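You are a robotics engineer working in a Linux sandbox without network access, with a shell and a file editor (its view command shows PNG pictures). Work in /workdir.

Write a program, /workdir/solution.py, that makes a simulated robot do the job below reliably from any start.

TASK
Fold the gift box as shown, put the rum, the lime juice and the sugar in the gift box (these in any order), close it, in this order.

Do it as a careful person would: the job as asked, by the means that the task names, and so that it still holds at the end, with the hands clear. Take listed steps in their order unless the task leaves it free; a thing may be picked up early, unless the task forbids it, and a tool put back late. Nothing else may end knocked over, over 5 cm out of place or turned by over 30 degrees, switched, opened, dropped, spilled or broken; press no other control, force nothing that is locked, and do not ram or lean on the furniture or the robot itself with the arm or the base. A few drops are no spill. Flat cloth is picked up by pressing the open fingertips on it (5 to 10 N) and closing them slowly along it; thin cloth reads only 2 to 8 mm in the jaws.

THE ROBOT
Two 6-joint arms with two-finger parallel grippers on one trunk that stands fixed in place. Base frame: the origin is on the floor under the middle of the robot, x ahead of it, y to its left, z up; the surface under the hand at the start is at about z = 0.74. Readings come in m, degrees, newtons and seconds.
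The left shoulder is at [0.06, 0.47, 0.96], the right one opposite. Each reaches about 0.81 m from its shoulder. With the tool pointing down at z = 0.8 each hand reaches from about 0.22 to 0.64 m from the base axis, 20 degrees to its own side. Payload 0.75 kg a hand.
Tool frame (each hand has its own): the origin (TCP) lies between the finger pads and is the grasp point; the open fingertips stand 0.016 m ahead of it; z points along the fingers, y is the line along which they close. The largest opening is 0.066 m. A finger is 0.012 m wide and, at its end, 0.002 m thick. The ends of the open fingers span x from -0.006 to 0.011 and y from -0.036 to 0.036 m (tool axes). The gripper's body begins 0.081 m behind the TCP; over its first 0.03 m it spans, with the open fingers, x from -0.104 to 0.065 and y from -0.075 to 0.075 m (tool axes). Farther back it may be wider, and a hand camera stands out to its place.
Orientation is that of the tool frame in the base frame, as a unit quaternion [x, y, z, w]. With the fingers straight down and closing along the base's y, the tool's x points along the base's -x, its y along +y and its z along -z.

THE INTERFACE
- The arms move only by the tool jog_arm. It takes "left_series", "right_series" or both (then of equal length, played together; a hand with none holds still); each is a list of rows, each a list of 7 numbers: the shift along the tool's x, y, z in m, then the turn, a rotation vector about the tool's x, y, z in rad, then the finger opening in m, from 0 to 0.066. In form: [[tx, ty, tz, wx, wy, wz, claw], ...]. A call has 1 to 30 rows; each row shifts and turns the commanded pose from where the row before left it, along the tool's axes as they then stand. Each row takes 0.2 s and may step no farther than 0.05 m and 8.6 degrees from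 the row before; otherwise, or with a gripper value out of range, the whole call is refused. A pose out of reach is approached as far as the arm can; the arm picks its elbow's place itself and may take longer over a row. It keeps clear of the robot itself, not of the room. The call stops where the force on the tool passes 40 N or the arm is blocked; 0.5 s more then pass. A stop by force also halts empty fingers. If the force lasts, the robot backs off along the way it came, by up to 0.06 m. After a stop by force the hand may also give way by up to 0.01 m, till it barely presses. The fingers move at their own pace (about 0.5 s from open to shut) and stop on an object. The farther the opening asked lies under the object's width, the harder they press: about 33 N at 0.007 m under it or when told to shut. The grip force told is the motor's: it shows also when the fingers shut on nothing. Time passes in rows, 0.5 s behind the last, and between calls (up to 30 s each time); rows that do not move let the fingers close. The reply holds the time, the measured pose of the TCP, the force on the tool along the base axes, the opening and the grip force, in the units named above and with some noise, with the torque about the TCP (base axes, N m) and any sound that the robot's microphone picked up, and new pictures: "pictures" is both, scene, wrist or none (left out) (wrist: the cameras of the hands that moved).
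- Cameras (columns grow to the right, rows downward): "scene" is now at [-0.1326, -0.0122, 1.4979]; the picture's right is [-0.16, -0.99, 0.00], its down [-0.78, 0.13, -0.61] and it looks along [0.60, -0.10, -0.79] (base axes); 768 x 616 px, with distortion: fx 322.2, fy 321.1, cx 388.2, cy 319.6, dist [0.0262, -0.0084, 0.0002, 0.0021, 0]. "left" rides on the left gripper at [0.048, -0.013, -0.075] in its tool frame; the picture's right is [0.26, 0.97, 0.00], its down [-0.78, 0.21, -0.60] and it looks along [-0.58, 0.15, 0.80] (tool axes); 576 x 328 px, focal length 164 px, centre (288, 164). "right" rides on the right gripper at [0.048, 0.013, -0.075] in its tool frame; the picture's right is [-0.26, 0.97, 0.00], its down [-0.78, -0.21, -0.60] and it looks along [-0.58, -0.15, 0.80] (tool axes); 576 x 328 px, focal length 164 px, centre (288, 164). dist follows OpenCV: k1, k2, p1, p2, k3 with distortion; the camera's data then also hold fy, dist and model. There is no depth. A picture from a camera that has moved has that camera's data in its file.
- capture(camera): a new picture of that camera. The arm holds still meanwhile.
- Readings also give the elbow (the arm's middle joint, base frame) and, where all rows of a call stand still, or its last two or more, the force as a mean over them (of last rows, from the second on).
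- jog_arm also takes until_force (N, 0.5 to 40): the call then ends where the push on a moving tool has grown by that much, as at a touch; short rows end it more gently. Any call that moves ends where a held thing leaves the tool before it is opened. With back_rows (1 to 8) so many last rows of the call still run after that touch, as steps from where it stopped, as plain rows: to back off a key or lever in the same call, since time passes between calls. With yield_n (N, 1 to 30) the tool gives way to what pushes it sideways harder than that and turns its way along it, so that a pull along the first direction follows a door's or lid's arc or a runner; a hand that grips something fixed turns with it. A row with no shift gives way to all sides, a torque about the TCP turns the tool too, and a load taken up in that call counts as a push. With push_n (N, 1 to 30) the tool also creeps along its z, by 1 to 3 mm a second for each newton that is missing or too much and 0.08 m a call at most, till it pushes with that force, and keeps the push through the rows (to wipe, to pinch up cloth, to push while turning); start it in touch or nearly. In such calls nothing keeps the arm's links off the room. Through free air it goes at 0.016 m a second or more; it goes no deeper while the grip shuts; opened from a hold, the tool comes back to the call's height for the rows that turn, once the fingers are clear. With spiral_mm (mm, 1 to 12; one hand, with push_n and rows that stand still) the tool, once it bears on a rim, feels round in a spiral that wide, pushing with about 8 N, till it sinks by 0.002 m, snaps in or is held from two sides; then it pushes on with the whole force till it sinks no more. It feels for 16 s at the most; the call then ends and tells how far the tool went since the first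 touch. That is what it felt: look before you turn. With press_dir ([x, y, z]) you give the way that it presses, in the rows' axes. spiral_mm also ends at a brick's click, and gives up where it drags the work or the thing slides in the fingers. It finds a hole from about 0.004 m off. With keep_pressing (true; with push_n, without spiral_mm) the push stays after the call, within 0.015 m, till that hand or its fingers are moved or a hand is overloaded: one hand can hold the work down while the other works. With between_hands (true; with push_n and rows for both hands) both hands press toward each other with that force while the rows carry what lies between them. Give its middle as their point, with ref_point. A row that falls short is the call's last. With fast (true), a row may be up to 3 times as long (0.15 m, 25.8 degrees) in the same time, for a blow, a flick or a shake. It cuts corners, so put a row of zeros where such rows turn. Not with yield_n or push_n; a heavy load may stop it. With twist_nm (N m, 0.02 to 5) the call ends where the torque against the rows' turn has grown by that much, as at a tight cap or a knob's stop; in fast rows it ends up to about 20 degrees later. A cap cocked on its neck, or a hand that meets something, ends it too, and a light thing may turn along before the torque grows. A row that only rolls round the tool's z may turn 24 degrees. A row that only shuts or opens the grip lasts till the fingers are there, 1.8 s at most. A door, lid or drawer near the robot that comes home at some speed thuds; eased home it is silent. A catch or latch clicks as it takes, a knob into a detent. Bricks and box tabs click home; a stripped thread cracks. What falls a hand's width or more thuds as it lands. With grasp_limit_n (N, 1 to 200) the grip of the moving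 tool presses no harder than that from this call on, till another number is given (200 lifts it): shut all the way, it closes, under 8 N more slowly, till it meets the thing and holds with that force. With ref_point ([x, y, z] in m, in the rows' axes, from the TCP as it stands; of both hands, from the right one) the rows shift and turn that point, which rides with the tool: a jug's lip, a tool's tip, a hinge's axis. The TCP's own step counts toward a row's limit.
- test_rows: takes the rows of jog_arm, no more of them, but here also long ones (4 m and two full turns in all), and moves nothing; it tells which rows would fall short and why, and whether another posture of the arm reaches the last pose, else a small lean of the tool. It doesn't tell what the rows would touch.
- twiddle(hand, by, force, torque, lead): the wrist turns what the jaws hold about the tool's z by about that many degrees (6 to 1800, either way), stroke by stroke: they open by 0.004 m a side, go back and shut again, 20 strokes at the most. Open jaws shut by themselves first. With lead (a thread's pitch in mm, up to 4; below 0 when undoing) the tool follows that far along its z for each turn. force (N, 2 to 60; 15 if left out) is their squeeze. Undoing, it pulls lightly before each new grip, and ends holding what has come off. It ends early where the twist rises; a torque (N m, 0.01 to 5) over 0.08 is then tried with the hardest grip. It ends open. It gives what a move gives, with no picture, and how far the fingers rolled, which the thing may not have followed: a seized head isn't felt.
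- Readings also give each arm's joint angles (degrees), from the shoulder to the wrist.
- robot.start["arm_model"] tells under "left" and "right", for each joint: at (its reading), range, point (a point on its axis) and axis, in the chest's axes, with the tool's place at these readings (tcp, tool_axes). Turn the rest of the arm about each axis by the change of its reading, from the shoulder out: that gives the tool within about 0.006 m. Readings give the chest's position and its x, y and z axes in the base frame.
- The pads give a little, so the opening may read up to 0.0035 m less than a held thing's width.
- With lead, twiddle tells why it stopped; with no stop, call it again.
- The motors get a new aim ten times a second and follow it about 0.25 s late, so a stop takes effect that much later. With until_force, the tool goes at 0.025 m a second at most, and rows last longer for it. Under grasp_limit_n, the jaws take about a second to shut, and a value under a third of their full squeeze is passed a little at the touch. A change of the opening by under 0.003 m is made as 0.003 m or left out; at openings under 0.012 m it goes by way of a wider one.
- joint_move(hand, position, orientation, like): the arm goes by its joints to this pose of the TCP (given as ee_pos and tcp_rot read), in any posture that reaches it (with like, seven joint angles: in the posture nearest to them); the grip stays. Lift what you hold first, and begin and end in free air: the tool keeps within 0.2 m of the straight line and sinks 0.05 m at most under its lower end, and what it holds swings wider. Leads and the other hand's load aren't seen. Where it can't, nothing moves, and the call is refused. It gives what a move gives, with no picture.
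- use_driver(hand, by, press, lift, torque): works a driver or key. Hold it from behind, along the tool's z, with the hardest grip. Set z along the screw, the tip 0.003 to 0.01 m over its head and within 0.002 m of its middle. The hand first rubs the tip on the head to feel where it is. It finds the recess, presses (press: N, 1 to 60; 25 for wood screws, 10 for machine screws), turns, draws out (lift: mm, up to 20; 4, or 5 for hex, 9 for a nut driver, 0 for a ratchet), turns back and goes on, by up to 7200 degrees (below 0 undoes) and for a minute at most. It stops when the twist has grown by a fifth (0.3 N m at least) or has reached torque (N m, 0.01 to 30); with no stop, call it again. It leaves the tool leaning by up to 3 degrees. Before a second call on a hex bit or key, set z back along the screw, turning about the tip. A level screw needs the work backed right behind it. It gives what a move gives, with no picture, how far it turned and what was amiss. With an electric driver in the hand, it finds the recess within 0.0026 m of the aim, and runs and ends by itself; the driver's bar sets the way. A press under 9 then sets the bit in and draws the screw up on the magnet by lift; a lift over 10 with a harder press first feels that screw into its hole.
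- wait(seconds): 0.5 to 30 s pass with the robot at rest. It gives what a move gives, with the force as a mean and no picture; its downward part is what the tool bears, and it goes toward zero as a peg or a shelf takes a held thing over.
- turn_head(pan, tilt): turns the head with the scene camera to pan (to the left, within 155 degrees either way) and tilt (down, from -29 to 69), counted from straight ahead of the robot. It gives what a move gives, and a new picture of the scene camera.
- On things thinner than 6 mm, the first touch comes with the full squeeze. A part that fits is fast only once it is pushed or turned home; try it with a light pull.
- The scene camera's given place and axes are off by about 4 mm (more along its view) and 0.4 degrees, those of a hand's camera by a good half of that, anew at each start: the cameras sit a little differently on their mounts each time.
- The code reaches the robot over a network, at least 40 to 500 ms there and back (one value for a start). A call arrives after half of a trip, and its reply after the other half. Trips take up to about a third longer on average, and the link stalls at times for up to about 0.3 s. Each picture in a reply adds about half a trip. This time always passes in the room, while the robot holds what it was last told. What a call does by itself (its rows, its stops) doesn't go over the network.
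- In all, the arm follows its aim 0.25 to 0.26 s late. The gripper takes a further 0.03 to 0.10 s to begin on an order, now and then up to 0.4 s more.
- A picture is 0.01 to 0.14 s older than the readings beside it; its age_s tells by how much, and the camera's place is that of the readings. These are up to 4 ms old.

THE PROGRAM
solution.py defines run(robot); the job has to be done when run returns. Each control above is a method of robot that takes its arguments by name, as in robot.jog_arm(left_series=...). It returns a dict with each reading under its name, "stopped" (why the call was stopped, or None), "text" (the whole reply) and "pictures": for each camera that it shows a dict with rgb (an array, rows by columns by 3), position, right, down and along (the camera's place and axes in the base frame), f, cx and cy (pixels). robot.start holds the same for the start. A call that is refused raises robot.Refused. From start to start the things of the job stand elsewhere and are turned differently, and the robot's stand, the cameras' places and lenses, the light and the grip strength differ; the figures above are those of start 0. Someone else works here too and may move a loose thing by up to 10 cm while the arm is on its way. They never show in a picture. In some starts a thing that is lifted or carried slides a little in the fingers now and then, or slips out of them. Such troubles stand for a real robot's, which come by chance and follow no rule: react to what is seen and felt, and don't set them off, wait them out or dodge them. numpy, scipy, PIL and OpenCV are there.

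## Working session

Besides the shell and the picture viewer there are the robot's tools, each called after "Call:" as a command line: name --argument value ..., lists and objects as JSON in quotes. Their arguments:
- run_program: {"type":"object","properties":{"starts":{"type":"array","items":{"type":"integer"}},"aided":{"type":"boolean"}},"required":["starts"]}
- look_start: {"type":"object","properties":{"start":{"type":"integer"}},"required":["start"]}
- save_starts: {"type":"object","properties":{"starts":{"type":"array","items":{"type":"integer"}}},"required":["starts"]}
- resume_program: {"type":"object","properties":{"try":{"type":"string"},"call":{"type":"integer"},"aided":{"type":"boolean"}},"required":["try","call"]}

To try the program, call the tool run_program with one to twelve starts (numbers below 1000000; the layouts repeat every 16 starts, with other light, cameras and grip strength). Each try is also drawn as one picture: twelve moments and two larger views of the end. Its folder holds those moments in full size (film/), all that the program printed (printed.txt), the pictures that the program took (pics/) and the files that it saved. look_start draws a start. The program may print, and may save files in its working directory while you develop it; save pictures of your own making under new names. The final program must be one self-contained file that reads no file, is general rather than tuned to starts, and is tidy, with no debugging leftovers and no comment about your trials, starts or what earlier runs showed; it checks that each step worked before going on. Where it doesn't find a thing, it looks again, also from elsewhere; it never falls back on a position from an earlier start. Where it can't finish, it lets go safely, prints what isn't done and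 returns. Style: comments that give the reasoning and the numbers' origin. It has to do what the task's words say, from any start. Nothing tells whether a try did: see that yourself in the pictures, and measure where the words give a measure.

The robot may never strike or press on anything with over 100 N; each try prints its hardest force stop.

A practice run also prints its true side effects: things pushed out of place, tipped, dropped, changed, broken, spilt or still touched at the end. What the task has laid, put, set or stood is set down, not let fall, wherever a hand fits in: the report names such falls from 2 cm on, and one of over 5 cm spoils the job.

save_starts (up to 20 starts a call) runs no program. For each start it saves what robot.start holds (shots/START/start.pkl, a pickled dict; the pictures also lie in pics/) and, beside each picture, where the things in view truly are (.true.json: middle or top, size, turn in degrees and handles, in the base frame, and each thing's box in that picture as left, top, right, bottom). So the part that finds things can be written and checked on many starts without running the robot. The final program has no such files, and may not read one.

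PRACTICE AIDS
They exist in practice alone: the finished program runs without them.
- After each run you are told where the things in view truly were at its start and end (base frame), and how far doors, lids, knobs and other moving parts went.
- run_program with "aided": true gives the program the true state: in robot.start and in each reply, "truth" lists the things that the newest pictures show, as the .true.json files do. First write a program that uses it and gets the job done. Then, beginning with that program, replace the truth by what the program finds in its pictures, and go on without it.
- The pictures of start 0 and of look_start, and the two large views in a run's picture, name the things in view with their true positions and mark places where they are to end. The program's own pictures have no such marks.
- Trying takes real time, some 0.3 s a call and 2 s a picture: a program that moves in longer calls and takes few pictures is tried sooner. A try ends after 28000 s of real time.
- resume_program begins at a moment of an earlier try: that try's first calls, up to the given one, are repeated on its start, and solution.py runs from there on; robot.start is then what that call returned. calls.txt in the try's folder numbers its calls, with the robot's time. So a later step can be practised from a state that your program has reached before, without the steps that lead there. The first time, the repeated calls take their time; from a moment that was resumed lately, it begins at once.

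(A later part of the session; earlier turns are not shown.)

```bash
cd /workdir && head -120 runs/121_start321/log.txt | cut -c1-220
```

```text
== 0 find the blank
      look #6 scene 251 296 0.7 True err [ 4.2 -1.2] 0.8 | box(311 87 741 y10 t0) rum(401 343 751 y69 t0) lime(532 -341 750 y23 t0) sugar(294 -395 751 y91 t0) | est/true 
   end #7 t10 
== 1 calibrate the hands
      look #9 left 111 173 1.5 True err [ 1.1 -2.4] 1.0 |  | est/true 
      look #11 left 81 245 2.0 False err [ 1.1 -2.4] 1.0 |  | est/true 
      look #13 left 61 162 2.6 False err [ 1.1 -2.4] 1.0 |  | est/true 
      look #15 left 63 145 3.0 True err [-1.9 -1.2] 1.3 |  | est/true 
      look #17 left 70 139 2.4 True err [ 3.  -2.6] 0.9 |  | est/true 
      look #19 left 63 149 2.3 True err [ 2.5 -6.2] 0.9 |  | est/true 
      look #21 left 96 171 1.0 True err [ 2.7 -6.5] 0.9 |  | est/true 
      look #25 right 178 206 1.1 True err [ 3.1 -5.1] 1.0 |  | est/true 
      look #27 right 196 227 1.6 True err [ 2.8 -3.7] 0.9 |  | est/true 
      look #29 right 166 183 2.6 True err [ 2.1 -0.3] 0.6 |  | est/true 
      look #31 right 125 141 1.4 True err [1.6 0.5] 0.5 |  | est/true 
      look #33 right 150 158 1.0 True err [ 0.8 -0. ] 0.5 |  | est/true 
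      look #35 right 152 164 1.5 True err [1.1 0.9] 0.4 |  | est/true 
      look #39 scene 251 293 0.2 True err [1.2 0.9] 0.4 |  | est/true 
   end #40 t82 
== 2 clear the table
      item sugar 0.87 [ 294. -394.] -91.5
      item lime juice 0.82 [ 531. -340.] 23.5
      item rum 0.70 [403. 346.] 67.0
      item rum 0.43 [263. 626.] -88.5
      item rum 0.45 [696. 160.] 91.5
      item rum 0.46 [602. -43.] -5.0
      item rum 0.41 [ 571. -191.] -5.0
      item rum 0.41 [ 819. -279.] 90.0
      item sugar 0.86 [ 296. -394.] -89.5
      item sugar 0.81 [ 297. -394.] -89.5
      width right 49.3
   after pick right sugar #52 t100 sugar(294 -392 751 y90 t0)
      width right 49.3
   after set_down right sugar #60 t113 sugar(316 -458 751 y88 t0)
      item sugar 0.88 [ 316. -457.] 86.5
      item lime juice 0.78 [ 535. -340.] 23.5
      item lime juice 0.78 [ 534. -340.] 23.5
      width right 43.2
   after pick right lime juice #74 t132 lime(533 -341 750 y23 t0)
      width right 43.2
   after set_down right lime juice #85 t148 lime(531 -481 750 y24 t0)
      item lime juice 0.81 [ 530. -479.] 23.5
      item rum 0.85 [408. 345.] 72.0
      item rum 0.79 [409. 346.] 72.0
      width left 51.5
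   after pick left rum #98 t168 rum(401 342 751 y69 t0)
      width left 51.5
   after set_down left rum #106 t180 rum(403 455 751 y63 t0)
      item rum 0.65 [405. 458.] 63.5
      item rum 0.43 [263. 626.] -88.5
      item rum 0.45 [696. 160.] 91.5
      item rum 0.46 [602. -43.] -5.0
      item rum 0.41 [ 573. -190.] -9.5
      item rum 0.41 [ 819. -279.] 90.0
   end #111 t184 
== 3 fold the near side
      look #112 scene 251 296 0.2 True err [1.4 0.9] 0.5 |  | est/true 
        F #115 left 33 [-8.5  9.9 30.1] at [ 62.8 128.7  11.1] off [ 0.5 -1.3  8.1] hold:1014/slide:1034
      pin left 6 [ 3.5 -1.7 17.5] 17.9
      pin right 6 [ 4.1  0.6 17.2] 17.7
        F #121 left 27 [-16.5   8.2  19.8] at [174.6  86.1  13.4] off [0.3 2.  2.8] together:284/slide:1039
      look #128 scene 344 351 0.6 True err [2.8 1. ] -0.7 | box(401 73 742 y0 t0) | est/true 
   after slide  #129 t222 
        F #133 right 28 [ 5.4  6.4 26.3] at [  2.8 -84.6   2.6] off [ 0.4  0.3 -0.5] press:316/hold:1015
      pin right 15 [ 5.4  6.4 26.3] 27.6
      look #136 left 45 51 2.5 True err [10.2  1.6] 0.5 | box(402 74 741 y0 t0) | est/true 
        F #140 left 32 [-12.   14.9  25.7] at [-114.8   71.9   10.9] off [ 0.4 -2.1  8.9] touch:1093/pinch:1098
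        F #141 left 24 [ 0.  -1.8 24.4] at [-115.1   71.6   10.9] off [-0.3 -0.3  0. ] press:316/touch:1094
      inner [-84.9  72.3  11. ] [-145.4   70.8   10.8]
        F #143 left 33 [ 0.1  1.6 33.1] at [-118.2   72.5   11.3] off [ 3.1 -1.5  9.1] touch:1093/pinch:1102
        F #144 left 22 [ 5.6 -7.9 19.3] at [-118.4   72.6   11.3] off [-0.2  0.1 -0. ] press:316/touch:1094
      outer [-88.4  72.6  14.8] [-148.5   72.6    7.8]
      slid [-81.3  73.6  14.5] [-142.8   73.2    8.2]
        F #146 left 22 [-6.7  5.3 20.3] at [-112.4   73.6    9.5] off [-0.1  0.4  0. ] pinch:1111/fold_side:1185
      set [-82.  74.  11.] [-142.7   73.2    8. ] 2.8 0.04 [-6.7  5.3 20.3]
        F #147 left 31 [-2.3 -5.7 29.9] at [-112.2   73.5    9.4] off [ 0.2 -0.1 -0.1] press:316/pinch:1117
        F #148 left 29 [-4.6 -4.6 28.2] at [-112.7   73.6    9.4] off [-0.3  0.  -0.1] grip:321/pinch:1118
      shut [-82.8  74.1  10.9] [-142.5   73.1    7.9] 59.8
      width left 59.8
      rolled [-88.4  73.9  13. ] [-127.3   74.1   45.4] [-9.1  3.1 15.4] 50.6
      width left 50.6
   after pinch -1 9 5 #153 t266 nS18 box(401 73 741 y-1 t0)
      look #157 left 66 85 0.6 True err [11.3  2. ] 2.1 |  | est/true 
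        F #158 left 27 [-15.2  13.9  17.2] at [-115.9   49.6   12.9] off [-5.4 -3.1  4.8] sweep:1155/fold_side:1189
      STOP 161 stopped in row 20 (left hand): the force on the tool passed its limit at 40 N (the reading
!! fold the near side: stopped in row 20 (left hand): the force on the tool passed its limit at 40 N (the readings are from after the stop); the commanded pose is now the measured one
   FAILED #162 t287 nFE-75 nBE-75 nS159 box(402 72 741 y-1 t0)
   FAILED left #163 t287 
   FAILED right #164 t287 
      look #175 scene 387 397 0.7 True err [3.  1.2] -0.3 | nFE-38 nBE-38 nS88 box(407 72 741 y-3 t0) | est/true 
      look #176 scene 390 397 0.3 True err [3.1 1.2] -0.3 |  | est/true 
   after slide  #177 t308 
        F #181 right 29 [ 6.1  5.5 27.5] at [  1.6 -84.    2.3] off [ 0.   0.4 -0.8] press:316/hold:1015
      pin right 15 [ 6.1  5.5 27.5] 28.7
      look #184 left 66 92 3.4 True err [12.1  2.6] 2.1 |  | est/true 
        F #185 left 31 [-15.3  16.6  21.8] at [-116.8   52.7   12.5] off [-6.4  0.3  4.4] sweep:1155/fold_side:1189
      STOP 186 stopped in row 3 (left hand): the force on the tool passed its limit at 40 N (the readings
!! fold the near side: stopped in row 3 (left hand): the force on the tool passed its limit at 40 N (the readings are from after the stop); the commanded pose is now the measured one
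   FAILED #187 t332 
   FAILED left #188 t332 
   FAILED right #189 t332 
   end #199 t351 
!! GAVE UP 3 fold the near side
```

```bash
cd /workdir && cat dev/motion.py dev/main.py
```

```text
"""Folds the gift box from its flat blank, puts the rum, the lime juice and the sugar in, and closes it.

The folds go as the card on the table shows them: the sides, their ears, the front wall (rolled over the front ears till
its two tabs click into the floor), the back wall, and then the lid's wings and flap. This board springs back by about
65 degrees, so a crease is bent that much past the angle at which it has to stay.

The file has four parts: moving the arms, tracking the box, finding the things, and the steps of the job.
Poses are 4 x 4 matrices in m, in the base frame. Places on the box or on a thing are in mm, angles of creases and leans
of the hand in degrees, forces in N. The box's axes start under the middle of its floor: v points to the front wall
(the robot's left, during the folding), u across it (away from the robot), and z up.
"""
import re
from functools import partial
from itertools import product

import numpy as np
import cv2
from scipy.spatial.transform import Rotation

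# ---------------------------------------------------------------------------------------------------- Moving the arms

HANDS = ("left", "right")
# From the robot's description: the table's height, how far the fingertips stand ahead of the TCP, the widest opening.
TABLE = 0.74
TIP = 0.016
OPEN = 0.066


def turn(vec):
    """Rotation matrix of a rotation vector."""
    return cv2.Rodrigues(np.asarray(vec, float))[0]


def turn_between(a, b):
    """Rotation vector (outer axes) that takes orientation a to orientation b."""
    return Rotation.from_matrix(b @ a.T).as_rotvec()


def unit(v):
    v = np.asarray(v, float)
    return v / np.linalg.norm(v)


def frame(rot=np.eye(3), pos=(0, 0, 0)):
    m = np.eye(4)
    m[:3, :3], m[:3, 3] = rot, pos
    return m


def inverse(m):
    return frame(m[:3, :3].T, -m[:3, :3].T @ m[:3, 3])


def apply(m, points):
    return np.asarray(points, float) @ m[:3, :3].T + m[:3, 3]


def blend(a, b, s):
    """The pose that lies the share s of the way from a to b."""
    return frame(turn(s * turn_between(a[:3, :3], b[:3, :3])) @ a[:3, :3], a[:3, 3] + s * (b[:3, 3] - a[:3, 3]))


def gap(a, b):
    """Distance (m) and angle (degrees) between two poses."""
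    return np.linalg.norm(a[:3, 3] - b[:3, 3]), np.degrees(np.linalg.norm(turn_between(a[:3, :3], b[:3, :3])))


TO_TIP = frame(pos=(0, 0, TIP))
# Of the seven joints that are read, the third never turns.
MOVING = [0, 1, 3, 4, 5, 6]
# The wrist's roll is kept short of its stop; a path may ask for a little more, and the roll then just stays behind.
MAX_ROLL, SPARE_ROLL = np.radians([170, 22])
# How soft the joints are (N m per rad): the push of the tool against how far its command lies beyond it.
STIFFNESS = np.array([155.0, 155, 155, 80, 80, 80])


class Stop(Exception):
    """A step can't go on as planned."""


class Arm:
    """Model of one soft arm; all poses are those of the point between the fingertips.

    q are the joint angles as read, and q + error the true ones (the cameras tell the error). goal is where the
    joints are meant to be; the command lies beyond it by what friction, weight and the wanted push take away."""

    def __init__(self, name, start):
        self.name = name
        model, chest = start["arm_model"][name], np.array(start["chest position"])
        self.axes = np.array([unit(model["axis"][j]) for j in MOVING])
        self.points = np.array(model["point"])[MOVING] + chest
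        self.q0 = np.radians(model["at"])[MOVING]
        self.limits = np.radians(model["range"])[MOVING]
        self.limits[5] += [-SPARE_ROLL, SPARE_ROLL]
        u, _, vt = np.linalg.svd(np.array(model["tool_axes"]).T)
        self.home = frame(u @ vt, np.array(model["tcp"]) + chest) @ TO_TIP
        self.error = np.zeros(6)
        # Each joint's sag and friction (degrees of lag): usual values to begin with, which learn() refines, and their doubt.
        self.friction = np.radians([[0, -0.4, 0, 0, -0.2, 0], [0.2, 1.15, 0.58, 0.25, 0.35, 0.25]]).T.copy()
        self.doubt = np.tile(np.diag(np.radians([0.5, 0.15]) ** 2), (6, 1, 1))
        self.read(start)
        self.resync()
        self.opening = float(np.clip(self.width, 0, OPEN))

    def read(self, reply):
        n = self.name
        self.reading = frame(Rotation.from_quat(reply[n + "_tcp_rot"]).as_matrix(), reply[n + "_ee_pos"]) @ TO_TIP
        # The pose is read more finely than the joint angles, so these only serve as the first guess.
        self.q = self.solve(self.reading, np.radians(reply[n + "_joint angles"])[MOVING])[0]
        self.width = reply[n + "_gripper_width"]
        self.force = np.array(reply[n + "_contact_force"])

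    def resync(self):
        """The robot now commands the pose that it measures."""
        self.command, self.goal = self.reading.copy(), self.q.copy()
        self.slack, self.load, self.travel = np.zeros((3, 6))
        self.push = np.zeros(3)

    @property
    def pose(self):
        """Where the fingertips truly are."""
        return self.forward(self.q + self.error)[0]

    @property
    def aim(self):
        """Where they are meant to be."""
        return self.forward(self.goal + self.error)[0]

    def forward(self, q):
        """Pose, Jacobian and places of the joints for these joint angles."""
        rot, pos, axes, points = np.eye(3), np.zeros(3), [], []
        for axis, point, angle in zip(self.axes, self.points, q - self.q0):
            axes.append(rot @ axis)
            points.append(rot @ point + pos)
            step = turn(axis * angle)
            pos = pos + rot @ (point - step @ point)
            rot = rot @ step
        pose, axes, points = frame(rot, pos) @ self.home, np.array(axes), np.array(points)
        return pose, np.vstack([np.cross(axes, pose[:3, 3] - points).T, axes.T]), points

    def solve(self, pose, q, rounds=40):
        """Joint angles for a pose, by damped Newton steps from q, and the miss that remains."""
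        for _ in range(rounds):
            now, jac, _ = self.forward(q)
            miss = np.r_[pose[:3, 3] - now[:3, 3], cv2.Rodrigues(pose[:3, :3] @ now[:3, :3].T)[0].ravel()]
            if np.abs(miss).max() < 2e-5:
                break
            step = np.linalg.solve(jac.T @ jac + 1e-5 * np.eye(6), jac.T @ miss)
            q = np.clip(q + step * min(1, 0.3 / np.abs(step).max()), *self.limits.T)
        return q, np.abs(miss).max()

    def posture(self, pose):
        """True joint angles for a pose, with the elbow up and the wrist bent down; None if out of reach."""
        for roll in (0, 2, -2):
            q, miss = self.solve(pose, np.array([0.7, 0.5, 1.7, 0, 0.9, roll]))
            if miss < 1e-3 and q[4] > 0 and abs(q[3]) < 2.3:
                return q
        return None

    def follow(self, poses, q):
        """True joint angles along these poses, going on from q."""
        path = []
        for pose in poses:
            q, miss = self.solve(pose, q)
            if miss > 2e-3:
                raise Stop(f"the {self.name} hand can't reach {pose[:3, 3].round(3)}")
            path.append(q)
        return path

    def lead(self, path, forces):
        """Commands that make the joints follow this path and the tips push with these forces."""
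        commands = []
        for q, force in zip(path, forces):
            q = np.r_[q[:5], np.clip(q[5], -MAX_ROLL, MAX_ROLL)]
            step, load = q - self.error - self.goal, self.forward(q)[1][:3].T @ force / STIFFNESS
            # The lead that overcomes friction swings round within the first 0.2 degrees after a joint turns back.
            self.slack = np.clip(self.slack + 12 * step + 3 * (load - self.load), -self.friction[:, 1], self.friction[:, 1])
            self.travel = np.where(step * self.travel >= 0, self.travel, 0) + step
            self.goal, self.load, self.push = q - self.error, load, force
            commands.append(self.forward(self.goal + self.friction[:, 0] + self.slack + load)[0])
        return commands

    def learn(self, moved):
        """After a move through free air, what each joint lags is its friction plus its unbalanced weight."""
        lag = self.solve(self.command, self.q)[0] - self.q
        for j in range(6):
            self.doubt[j] += np.diag(np.radians([0.3, 0.03]) ** 2) * min(1.0, moved / 0.15)
            # A joint that hardly moved tells nothing, nor do the two rolls while the wrist is nearly straight.
            if abs(self.travel[j]) < np.radians(1.0) or (j in (3, 5) and abs(self.q[4]) < 0.25):
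                continue
            seen = np.array([1.0, np.sign(self.travel[j])])
            gain = self.doubt[j] @ seen / (seen @ self.doubt[j] @ seen + np.radians(0.13) ** 2)
            self.friction[j] += gain * (lag[j] - seen @ self.friction[j])
            self.doubt[j] -= np.outer(gain, seen @ self.doubt[j])
        self.friction[:, 1] = np.maximum(self.friction[:, 1], np.radians(0.05))

    def rows(self, commands, gradually=False):
        """Rows of jog_arm for these commands; gradually spreads the fingers' travel over all of them."""
        rows, last = [], self.command @ inverse(TO_TIP)
        first = np.clip(self.width, 0, OPEN) if gradually else self.opening
        for command, opening in zip(commands, np.linspace(first, self.opening, len(commands) + 1)[1:]):
            now = command @ inverse(TO_TIP)
            step = inverse(last) @ now
            rows.append(np.r_[step[:3, 3], Rotation.from_matrix(step[:3, :3]).as_rotvec(), opening].tolist())
            last = now
        return rows


def sample(start, waypoints, step, step_deg=6.0):
    """Poses along straight lines through the waypoints, no farther apart than these steps."""
    poses = []
    for end in waypoints:
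        dist, angle = gap(start, end)
        n = max(1, int(np.ceil(max(dist / step, angle / step_deg) - 1e-6)))
        poses += [blend(start, end, (i + 1) / n) for i in range(n)]
        start = end
    return poses


class Body:
    """Both arms, and the calls that move them."""

    def __init__(self, robot):
        self.robot = robot
        self.arms = {h: Arm(h, robot.start) for h in HANDS}
        self.clicks, self.carrying, self.last = 0, None, "left"

    def take(self, reply):
        """Takes in a reply. Any stop resets the commands of both arms."""
        self.clicks += str(reply.get("heard", "")).count("click")
        for arm in self.arms.values():
            arm.read(reply)
        if reply["stopped"]:
            for arm in self.arms.values():
                arm.resync()
            raise Stop(reply["stopped"])

    def play(self, hand, commands, gradually=False, **options):
        """Sends commands in calls of 30 rows, each row safely under the limits of 0.05 m and 8.6 degrees."""
        arm, other = self.arms[hand], self.arms[HANDS[hand == "left"]]
        state, pinning, self.last = (arm.goal, arm.slack, arm.load, arm.push), other.push, hand
        while commands:
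            commands = sample(arm.command, commands, 0.04, 8.0)
            rows, arm.command = arm.rows(commands[:30], gradually), commands[:30][-1]
            try:
                self.take(self.robot.jog_arm(**{hand + "_series": rows}, **options))
                commands = commands[30:]
            except Stop as stop:
                # Board that springs out from between the fingers ends a call as a dropped thing does.
                if self.carrying or "left the tool" not in str(stop):
                    raise
                row = re.search(r"row (\d+)", str(stop))
                commands = commands[min(int(row[1]) if row else 1, len(commands) - 1):] if len(commands) > 1 else []
                # The stop has also slackened the other hand. With its friction, more than 12 N may read as an overload.
                if pinning.any():
                    self.press(other.name, pinning * min(1, 12 / np.linalg.norm(pinning)), 2)
                    log('      repin', other.force, float(np.linalg.norm(other.force)))
                arm.goal, arm.slack, arm.load, arm.push = state

    def move(self, hand, waypoints, step=0.02, opening=None, push=None, **options):
        """Along straight lines; push is a force (base axes) or a function of the pose that gives one."""
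        arm = self.arms[hand]
        poses = sample(arm.aim, waypoints, step)
        moved = gap(arm.aim, poses[-1])[0]
        if opening is not None:
            arm.opening = float(opening)
        forces = [np.zeros(3) if push is None else push(p) if callable(push) else np.array(push, float) for p in poses]
        self.play(hand, arm.lead(arm.follow(poses, arm.goal + arm.error), forces), **options)
        if push is None:
            arm.learn(moved)

    def trace(self, hand, poses, forces, **options):
        """One row a pose, each with the force (base axes) that the tips are to exert there."""
        arm = self.arms[hand]
        self.play(hand, arm.lead(arm.follow(poses, arm.goal + arm.error), forces), **options)

    def together(self, **paths):
        """Both hands at once; each path is that hand's poses (30 at most) and the forces to exert there."""
        series, self.last = {}, "left"
        for hand, (poses, forces) in paths.items():
            arm = self.arms[hand]
            commands = arm.lead(arm.follow(poses, arm.goal + arm.error), forces)
            series[hand + "_series"], arm.command = arm.rows(commands), commands[-1]
        self.take(self.robot.jog_arm(**series))

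    def swing(self, hand, pose, opening=None):
        """Through free air by the joints, which can't run into the wrist's singular pose or a joint's end."""
        arm = self.arms[hand]
        start, end = arm.goal + arm.error, arm.posture(pose)
        if end is None:
            raise Stop(f"the {hand} hand can't reach {pose[:3, 3].round(3)}")
        moved = gap(arm.aim, pose)[0]
        n = int(max(moved / 0.025, np.abs(end - start).max() / 0.1)) + 2
        if opening is not None:
            arm.opening = float(opening)
        ease = np.sin(np.linspace(0, np.pi / 2, n + 1)[1:])
        self.play(hand, arm.lead([start + s * (end - start) for s in ease], np.zeros((n, 3))))
        arm.learn(moved)

    def anchor(self, hand):
        """Rows are relative, and one that falls short shifts all later ones; a joint move names the pose outright."""
        arm, like = self.arms[hand], np.zeros(7)
        pose, before, like[MOVING] = arm.command @ inverse(TO_TIP), arm.q, np.degrees(arm.q)
        try:
            self.take(self.robot.joint_move(hand=hand, position=pose[:3, 3].tolist(), like=like.tolist(),
                                            orientation=Rotation.from_matrix(pose[:3, :3]).as_quat().tolist()))
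        except self.robot.Refused:
            return
        arm.friction[:, 0] -= arm.q - before

    def press(self, hand, force, rows=4, **options):
        """Lean on what the tips touch with this force (base axes), without dragging it."""
        arm = self.arms[hand]
        arm.goal, arm.load = arm.q.copy(), np.zeros(6)
        goal = arm.lead([arm.q + arm.error], [np.array(force, float)])[0]
        self.play(hand, [blend(arm.command, goal, (i + 1) / rows) for i in range(rows)], **options)

    def grip(self, hand, opening, rows=3, **options):
        arm = self.arms[hand]
        arm.opening = float(opening)
        self.play(hand, [arm.command] * rows, **options)


def run(robot):
    job = Job(robot)
    steps = job.steps()
    for i, (name, action) in enumerate(steps):
        if not job.do(name, action):
            print("Not done:", ", ".join(name for name, _ in steps[i:]))
            return
    print("The box is folded, filled and closed.")
```

```bash
cd /workdir && cat dev/vision.py
```

```text
# --------------------------------------------------------------------------------------------------- Tracking the box

BOARD = 0.003  # the board's thickness


def mirrored(outline):
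    return outline + [(-u, v) for u, v in reversed(outline)]


def blank_panels():
    """The flat blank as measured, in mm. name: (parent, point of the crease, axis about which it folds up, outline)."""
    panels = {
        "floor": (None, (0, 0), (1, 0), mirrored([(91.5, -96.7), (91.5, 96.7)])),
        "front wall": ("floor", (0, 96.7), (1, 0), mirrored([(91.5, 96.7), (91.5, 149.6)])),
        "wall top": ("front wall", (0, 149.6), (1, 0), mirrored([(89.5, 149.6), (89.3, 156.4)])),
        "inner wall": ("wall top", (0, 156.4), (1, 0), mirrored([(89.3, 156.4), (87, 208.4)])),
        "back wall": ("floor", (0, -96.7), (-1, 0), mirrored([(91.5, -149.6), (91.5, -96.7)])),
        "lid": ("back wall", (0, -149.6), (-1, 0), mirrored([(87.2, -332.6), (87.2, -149.6)])),
        "flap": ("lid", (0, -332.6), (-1, 0), mirrored([(71.5, -376.6), (85.5, -332.6)])),
    }
    side = [(91.5, -93.1), (144.7, -93.1), (144.7, 93.1), (91.5, 93.1)]
    ear = [(93, 93.1), (143.5, 93.1), (143.5, 135), (135, 151.5), (93, 151.5)]
    wing = [(87.2, -330), (132.4, -312), (132.4, -207), (122, -186), (107, -167), (87.2, -154)]
    tab = [(32, 208.4), (65, 208.4), (62, 211.5), (35, 211.5)]
    for name, s in (("far", 1), ("near", -1)):
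        panels[name + " side"] = ("floor", (s * 91.5, 0), (0, -s), [(s * u, v) for u, v in side])
        panels[name + " front ear"] = (name + " side", (0, 93.1), (1, 0), [(s * u, v) for u, v in ear])
        panels[name + " back ear"] = (name + " side", (0, -93.1), (-1, 0), [(s * u, -v) for u, v in ear])
        panels[name + " tab"] = ("inner wall", (0, 208.4), (1, 0), [(s * u, v) for u, v in tab])
        panels[name + " wing"] = ("lid", (s * 87.2, 0), (0, -s), [(s * u, v) for u, v in wing])
    return panels


class Panel:
    """A convex piece of board, in the coordinates of the flat blank."""

    def __init__(self, parent, crease, axis, outline):
        self.parent = parent
        self.crease = np.array([crease[0] / 1000, crease[1] / 1000, BOARD / 2])
        self.axis = np.array([*axis, 0.0])
        corners = np.c_[np.array(outline) / 1000, np.zeros(len(outline))]
        self.corners = np.vstack([corners, corners + [0, 0, BOARD]])
        normals, offsets, rim = [[0, 0, 1], [0, 0, -1]], [BOARD, 0], []
        for a, b in zip(corners, np.roll(corners, -1, 0)):
            out = unit(np.cross(b - a, [0, 0, 1]))
            out *= np.sign(out @ (a - corners.mean(0)))
            normals.append(out)
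            offsets.append(out @ a)
            n = max(1, round(np.linalg.norm(b - a) / 0.005))
            for s in (np.arange(n) + 0.5) / n:
                rim += [[a + s * (b - a) + [0, 0, z], unit(b - a), out, [0, 0, up]] for z, up in ((0, -1), (BOARD, 1))]
        # The planes that bound the panel, and every 5 mm along its edges: place, direction, and the normals of both faces.
        self.normals, self.offsets = np.array(normals, float), np.array(offsets)
        self.rim = np.array(rim, float)

    def hit(self, origin, rays):
        """Distance along each ray to the panel; inf where it misses."""
        rate = rays @ self.normals.T
        at = (self.offsets - self.normals @ origin) / np.where(np.abs(rate) < 1e-9, 1e-9, rate)
        enter, leave = np.where(rate < 0, at, 0).max(1), np.where(rate >= 0, at, np.inf).min(1)
        return np.where(enter < leave, enter, np.inf)


PANELS = {name: Panel(*spec) for name, spec in blank_panels().items()}


def folded(pose, angles):
    """Pose of each panel, for the floor's pose and the creases' angles (degrees)."""
    poses = {"floor": pose}
    for name, panel in PANELS.items():
        if panel.parent:
            rot = turn(panel.axis * np.radians(angles.get(name, 0.0)))
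            poses[name] = poses[panel.parent] @ frame(rot, panel.crease - rot @ panel.crease)
    return poses


# Corners of a hull round one finger, from the fingertip's inner face (tool axes): what it hides from its own camera.
FINGER = np.array([(x, y, z) for xs, ys, z in (((-6, 11), (0, 2), 0), ((-14, 20), (0, 32), -52), ((-22, 22), (-4, 30), -97))
                   for x in xs for y in ys]) / 1000


class View:
    """A picture with its camera."""

    def __init__(self, picture, arm=None):
        u, _, vt = np.linalg.svd(np.array([picture["right"], picture["down"], picture["along"]], float).T)
        self.pose = frame(u @ vt, picture["position"])
        self.focal = np.array([picture["f"], picture.get("fy") or picture["f"]], float)
        self.centre = np.array([picture["cx"], picture["cy"]], float) - 0.5
        self.dist = np.array(picture["dist"] if picture.get("dist") is not None else np.zeros(5), float)
        self.rgb = cv2.GaussianBlur(np.asarray(picture["rgb"], np.float32), (0, 0), 0.7)
        self.size = np.array(self.rgb.shape[1::-1])
        self.clear = np.ones(self.rgb.shape[:2], np.uint8)
        for side in (1, -1) if arm else ():
            corners = apply(inverse(self.pose) @ arm.reading, (FINGER + [0, arm.width / 2, 0]) * [1, side, 1])
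            corners = corners[:, :2] / corners[:, 2:].clip(0.003) * self.focal + self.centre
            cv2.fillConvexPoly(self.clear, cv2.convexHull(corners.astype(np.int32)), 0)

    def pixels(self, points):
        """Pixels of points given in the camera's axes."""
        x, y = points[..., 0] / points[..., 2], points[..., 1] / points[..., 2]
        k1, k2, p1, p2, k3 = self.dist
        r2 = np.minimum(x * x + y * y, 3.0)
        grow = 1 + r2 * (k1 + r2 * (k2 + r2 * k3))
        bent = [x * grow + 2 * p1 * x * y + p2 * (r2 + 2 * x * x), y * grow + p1 * (r2 + 2 * y * y) + 2 * p2 * x * y]
        return np.stack(bent, -1) * self.focal + self.centre

    def rays(self, pixels):
        """Rays in the camera's axes through these pixels, with the lens's distortion undone."""
        rays = np.c_[(pixels - self.centre) / self.focal, np.ones(len(pixels))]
        for _ in range(5 if self.dist.any() else 0):
            rays[:, :2] += (pixels - self.pixels(rays)) / self.focal
        return rays

    def colours(self, pixels):
        grid = pixels.reshape(len(pixels), -1, 2).astype(np.float32)
        return cv2.remap(self.rgb, grid[..., 0], grid[..., 1], cv2.INTER_LINEAR).reshape(*pixels.shape[:-1], 3)

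    def inside(self, pixels, margin=1):
        """Whether these pixels are in the picture and not hidden by the hand's own fingers."""
        cells = np.clip(np.nan_to_num(pixels), 0, self.size - 1).astype(int)
        framed = ((pixels >= margin) & (pixels <= self.size - 1 - margin)).all(-1)
        return framed & (self.clear[cells[..., 1], cells[..., 0]] > 0)


def depth(poses, rays):
    """Distance to the board along rays from the origin, for panel poses in the camera's axes."""
    return np.min([PANELS[n].hit(inverse(m)[:3, 3], rays @ m[:3, :3]) for n, m in poses.items()], 0)


def silhouette(view, poses):
    """Points of the board's outline against its background: panel names, flat places, pixels, outward normals."""
    names, places, pixels, normals = [], [], [], []
    for name, m in poses.items():
        rim = PANELS[name].rim
        point, along, out, up = apply(m, rim[:, 0]), *(rim[:, i] @ m[:3, :3].T for i in (1, 2, 3))
        # An edge is a contour where just one of its two faces looks at the camera.
        keep = ((point * out).sum(1) * (point * up).sum(1) < 0) & (point[:, 2] > 0.03)
        point, away = point[keep], np.cross(point, along)[keep]
        away *= np.sign((away * (out + up)[keep]).sum(1))[:, None]
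        names += [name] * len(point)
        places.append(rim[keep, 0])
        pixels.append(view.pixels(point))
        normals.append(away[:, :2] / np.linalg.norm(away[:, :2], axis=1, keepdims=True))
    names, places, pixels, normals = np.array(names), np.vstack(places), np.vstack(pixels), np.vstack(normals)
    keep = view.inside(pixels, 4)
    # Only edges with no other panel behind or before them show against the background.
    for off in (1.0, 4.0):
        keep[keep] = np.isinf(depth(poses, view.rays(pixels[keep] + off * normals[keep])))
    return names[keep], places[keep], pixels[keep], normals[keep]


def find_edges(view, pixels, normals, reach):
    """How far out along each normal the board gives way to its background; nan where it doesn't."""
    offs = np.arange(-reach - 6, reach + 7.0)
    path = pixels[:, None] + offs[None, :, None] * normals[:, None]
    rgb, seen = view.colours(path), view.inside(path)
    at = lambda values, shift: values[:, 6 + shift:len(offs) - 6 + shift]
    before, after = (at(rgb, -4) + at(rgb, -3)) / 2, (at(rgb, 3) + at(rgb, 4)) / 2
    # Where it is much darker outside than inside, the edge is an arm's, not the board's.
    seen = at(seen, -4) & at(seen, 4) & (after.sum(2) > 0.4 * before.sum(2))
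    step = np.roll(rgb, 1, 1) - np.roll(rgb, -1, 1)
    # Brown board has far more red than blue, the grey table hardly more; the limits are low, to allow for glare.
    brown = seen & (tint_of(before) > 0.06) & (tint_of(before) - tint_of(after) > 0.025)
    brown &= (before - after) @ [1, 0, -1] > 12
    rows, found = np.arange(len(pixels)), np.full(len(pixels), np.nan)
    tests = [(brown, step @ [1, 0, -1], 3)]
    if reach <= 6:
        # Board in bright light is bleached, and the floor is as brown as the board: there any sharp step counts.
        board = seen & ((tint_of(before) > 0.06) | (before.max(2) > 245)) & (np.linalg.norm(before - after, axis=2) > 12)
        tests.insert(0, (board, np.linalg.norm(step, axis=2), 8))
    for good, slope, least in tests:
        # The steepest step wins, nearer ones being preferred; the centroid of its slope places it within a pixel.
        best = (good * at(slope, 0) / (1 + (offs[6:-6] / reach) ** 2)).argmax(1)
        around = slope[rows[:, None], best[:, None] + np.arange(4, 9)].clip(0) ** 2
        place = offs[best + 6] + around @ np.arange(-2, 3) / (around.sum(1) + 1e-6)
        found = np.where(good[rows, best] & (slope[rows, best + 6] > least), place, found)
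    return found


def agreement(view, poses):
    """How many points of the outline lie on an edge in the picture, of how many that no dark arm hides."""
    _, _, pixels, normals = silhouette(view, poses)
    if len(pixels) < 8:
        return 0, 0
    offs = find_edges(view, pixels, normals, 3)
    light = np.minimum(*(view.colours(pixels + k * normals).sum(1) for k in (-3, 3)))
    return int((np.abs(offs) < 1.2).sum()), int((np.isfinite(offs) | (light > 0.45 * np.percentile(light, 90))).sum())


def fit(view, model, x, reaches):
    """Fits model(x) -> panel poses in the camera's axes to the outline seen; x is counted in standard deviations.

    Each round seeks edges within its reach (pixels). Returns x, its covariance and the agreement reached."""
    for reach in reaches:
        names, places, pixels, normals = silhouette(view, model(x))
        if len(names) < 8:
            return x, np.eye(len(x)), 0, 0
        offs = find_edges(view, pixels, normals, reach)
        ok = np.isfinite(offs)
        names, places, normals, goal = names[ok], places[ok], normals[ok], (pixels + offs[:, None] * normals)[ok]
        groups = {n: names == n for n in set(names)}

        def misses(x):
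            poses, points = model(x), np.zeros((len(places), 3))
            for n, rows in groups.items():
                points[rows] = apply(poses[n], places[rows])
            return ((view.pixels(points) - goal) * normals).sum(1)

        miss = misses(x)
        jac = np.stack([(misses(x + d) - miss) / 1e-3 for d in np.eye(len(x)) * 1e-3], 1)
        step = np.zeros(len(x))
        # Ever tighter weights drop false edges; neighbouring points err alike, so each counts for only 0.3 of a measurement.
        for scale in np.array([1, 0.5, 0.3, 0.2, 0.2]) * max(reach, 4):
            weight = 0.3 / (1 + ((miss + jac @ step) / scale) ** 2) ** 2 / max(1.0, scale / 2) ** 2
            info = jac.T @ (jac * weight[:, None]) + np.eye(len(x))
            step = -np.linalg.solve(info, jac.T @ (weight * miss) + x)
        x = x + step
    return x, np.linalg.inv(info), *agreement(view, model(x))


def nudged(pose, x):
    """The pose shifted by x[:3] and turned about its own origin by x[3:6], in outer axes."""
    return frame(turn(x[3:6]) @ pose[:3, :3], pose[:3, 3] + x[:3])


JOINTS = {"left": slice(0, 6), "right": slice(12, 18)}
MOUNT = {"left": slice(6, 12), "right": slice(18, 24), "scene": slice(24, 30)}
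BOX = slice(30, 34)


class Tracker:
    """Kalman filter over the joints' zero errors, the cameras' mounts and the box's place (x, y, z, yaw).

    The hands lie degrees off their readings, and a 3 mm board has to be met within a millimetre or two. So the blank,
    whose shape is known, serves as a calibration target in every picture, and the creases' angles are fitted with it."""

    def __init__(self, body):
        self.body = body
        # The first doubts follow the robot's description: degrees in the joints, 4 mm and 0.4 degrees for the scene
        # camera, and a good half of that for a hand's.
        hand = [np.radians(2.0)] * 6 + [0.002] * 3 + [np.radians(0.25)] * 3
        self.cov = np.diag(np.array(hand * 2 + [0.004] * 3 + [np.radians(0.4)] * 3 + [0.01, 0.01, 0.001, 0.05]) ** 2)
        self.state = np.zeros(34)
        self.state[BOX] = [0.4, 0, TABLE, 0]  # only gives the first search's template its perspective
        self.angles, self.unsure = dict.fromkeys(PANELS, 0.0), {}

    @staticmethod
    def box_at(state):
        return frame(turn([0, 0, state[BOX][3]]), state[BOX][:3])

    @property
    def box(self):
        return self.box_at(self.state)

    def place(self, pose):
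        self.state[BOX] = [*pose[:2, 3], self.state[BOX][2], np.arctan2(pose[1, 0], pose[0, 0])]

    def loosen(self, shift=0.004, yaw=0.02):
        """Allows for the box having moved by about this much (m, rad)."""
        self.cov[BOX, BOX] += np.diag([shift, shift, 0, yaw]) ** 2

    def camera(self, name, view, state):
        """A camera's true pose for this state."""
        if name == "scene":
            return view.pose @ nudged(np.eye(4), state[MOUNT[name]])
        arm = self.body.arms[name]
        return arm.forward(arm.q + state[JOINTS[name]])[0] @ nudged(inverse(arm.reading) @ view.pose, state[MOUNT[name]])

    def capture(self, name):
        return View(self.body.robot.capture(camera=name)["pictures"][name], self.body.arms.get(name))

    def expect(self, spread, angles):
        """Takes these creases to stand at these angles, give or take spread (degrees)."""
        self.angles.update(angles)
        self.unsure.update(dict.fromkeys(angles, spread))

    def look(self, name, view=None, tries=1, options=({},)):
        """Updates the estimate from a picture; tells whether the box was seen where it was thought to be.

        options are other states of the creases that may hold; the one that explains the outline best is kept."""
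        view = view or self.capture(name)
        unsure = {k: spread for k, spread in self.unsure.items() if spread} | {k: 8.0 for option in options for k in option}
        root, n, spread = np.linalg.cholesky(self.cov), len(self.state), np.array(list(unsure.values()))
        # Play in the joints makes each picture's camera pose a little its own.
        play = np.array([0.0007] * 3 + [0.003] * 3) * (0.2 if name == "scene" else 1)

        def angles(x, option):
            known = self.angles | option
            return known | {k: known[k] + d for k, d in zip(unsure, x[n + 6:] * spread)}

        def model(x, option):
            state = self.state + root @ x[:n]
            camera = nudged(self.camera(name, view, state), x[n:n + 6] * play)
            return folded(inverse(camera) @ self.box_at(state), angles(x, option))

        # An outline can't tell of board that lies outside it, so the scene camera also counts the area explained.
        eye = self.camera(name, view, self.state)
        brown = board_map(view, eye) if name == "scene" and len(options) > 1 else None

        def merit(x, _, agree, total, option):
            poses = {panel: eye @ m for panel, m in model(x, option).items()}
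            area = 0 if brown is None else (brown * covered(poses, eye, GRID[0, 0], brown.shape)).sum()
            return agree - 0.5 * (total - agree) - 0.5 * x @ x + 0.1 * area

        # First a close fit; only if under three quarters of the outline agree, wide ones from scattered guesses.
        fits = []
        for i in range(tries + 1):
            guess = np.r_[np.random.default_rng(i).normal(size=n) * (i > 1), np.zeros(6 + len(unsure))]
            reaches = [10, 6, 3, 3] if i == 0 else [30, 30, 20, 12, 6, 3, 3]
            fits += [(*fit(view, lambda x: model(x, option), guess, reaches), option) for option in options]
            x, cov, agree, total, option = max(fits, key=lambda f: merit(*f))
            if agree > 0.75 * total:
                break
        # Fingers, shadows and glare can cost a right fit half of its outline; a wrong one keeps less.
        good = agree >= 30 and agree > 0.42 * total
        note(self, (name, agree, total, round(float(np.linalg.norm(x)), 1), good), (view, model(x, option)))
        if good:
            self.angles = angles(x, option)
            self.unsure |= dict(zip(unsure, np.maximum(spread * np.sqrt(np.diag(cov))[n + 6:], 2.0)))
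            self.state, self.cov = self.state + root @ x[:n], root @ cov[:n, :n] @ root.T
            for hand, arm in self.body.arms.items():
                arm.error = self.state[JOINTS[hand]].copy()
        return good

    def search(self, yaws, options=({},)):
        """Finds the box anywhere on the table in a scene picture, trying these turns (degrees)."""
        view = self.capture("scene")
        camera = self.camera("scene", view, self.state)
        # The template reaches 110 cells (0.44 m) each way, more than the lid's end; it wants board inside and none round it.
        brown, best, half = board_map(view, camera), (-np.inf,), 110
        for yaw, option in product(yaws, options):
            pose = frame(turn([0, 0, np.radians(yaw)]), self.box[:3, 3])
            mask = covered(folded(pose, self.angles | option), camera, pose[:2, 3] - half * CELL, (2 * half + 1,) * 2)
            score = cv2.filter2D(brown, -1, 2.0 * mask - cv2.dilate(mask, np.ones((13, 13))), borderType=cv2.BORDER_CONSTANT)
            cell = np.unravel_index(score.argmax(), score.shape)
            if score[cell] > best[0]:
                best = score[cell], frame(pose[:3, :3], [*GRID[cell], TABLE])
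        self.place(best[1])
        self.loosen(0.01, 0.05)
        return self.look("scene", view, 4, options)


# Plan views cover all that the arms reach, in cells about one pixel of the scene camera wide. The table's own colour
# is taken from two patches at the sides, which are mostly bare.
CELL = 0.004
GRID = np.stack(np.meshgrid(np.arange(0.1, 0.86, CELL), np.arange(-0.68, 0.68, CELL), indexing="ij"), -1)
OPEN_TABLE = (np.abs(GRID[..., 0] - 0.43) < 0.12) & (np.abs(np.abs(GRID[..., 1]) - 0.45) < 0.15)


def plan_view(view, camera, height):
    """The picture as seen from straight above, for what lies at this height."""
    return view.colours(view.pixels(apply(inverse(camera), np.dstack([GRID, np.full(GRID.shape[:2], height)]))))


def tint_of(rgb):
    """How much redder than blue a colour is, whatever its brightness."""
    return (rgb[..., 0] - rgb[..., 2]) / (rgb.sum(-1) + 1)


def board_map(view, camera):
    """Plan view of the table: 1 where it shows board, -1 where it doesn't, 0 where a dark arm or a green thing hides it."""
    rgb = plan_view(view, camera, TABLE)
    tint = tint_of(rgb) - np.median(tint_of(rgb[OPEN_TABLE]))
    brown = np.clip((tint - 0.04) / 0.025, -1, 1) * (rgb.sum(2) > 0.6 * np.median(rgb[OPEN_TABLE].sum(1)))
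    return np.where((brown > 0) & (rgb[..., 1] > rgb[..., 0]), 0, brown).astype(np.float32)


def covered(poses, camera, corner, shape):
    """The cells of a plan view, counted from its corner, that these panels hide from the camera."""
    mask = np.zeros(shape, np.uint8)
    for name, m in poses.items():
        rays = apply(m, PANELS[name].corners) - camera[:3, 3]
        shade = camera[:2, 3] + rays[:, :2] * (TABLE - camera[2, 3]) / rays[:, 2:] - corner
        cv2.fillConvexPoly(mask, cv2.convexHull(np.round(shade[:, ::-1] / CELL).astype(np.int32)), 1)
    return mask


def table_edge(view, camera):
    """x of the table's near edge: the last line, coming from the robot, that mostly lacks the table's colour."""
    rgb = plan_view(view, camera, TABLE)
    usual = np.median(rgb[OPEN_TABLE], 0)
    light = rgb.sum(2) / usual.sum()
    bare = (np.abs(tint_of(rgb) - tint_of(usual)) < 0.035) & (light > 0.7) & (light < 1.4)
    share = bare[:, OPEN_TABLE.any(0)].mean(1)
    return GRID[np.flatnonzero((share < 0.35) & (GRID[:, 0, 0] < 0.34))[-1] + 1, 0, 0]
```

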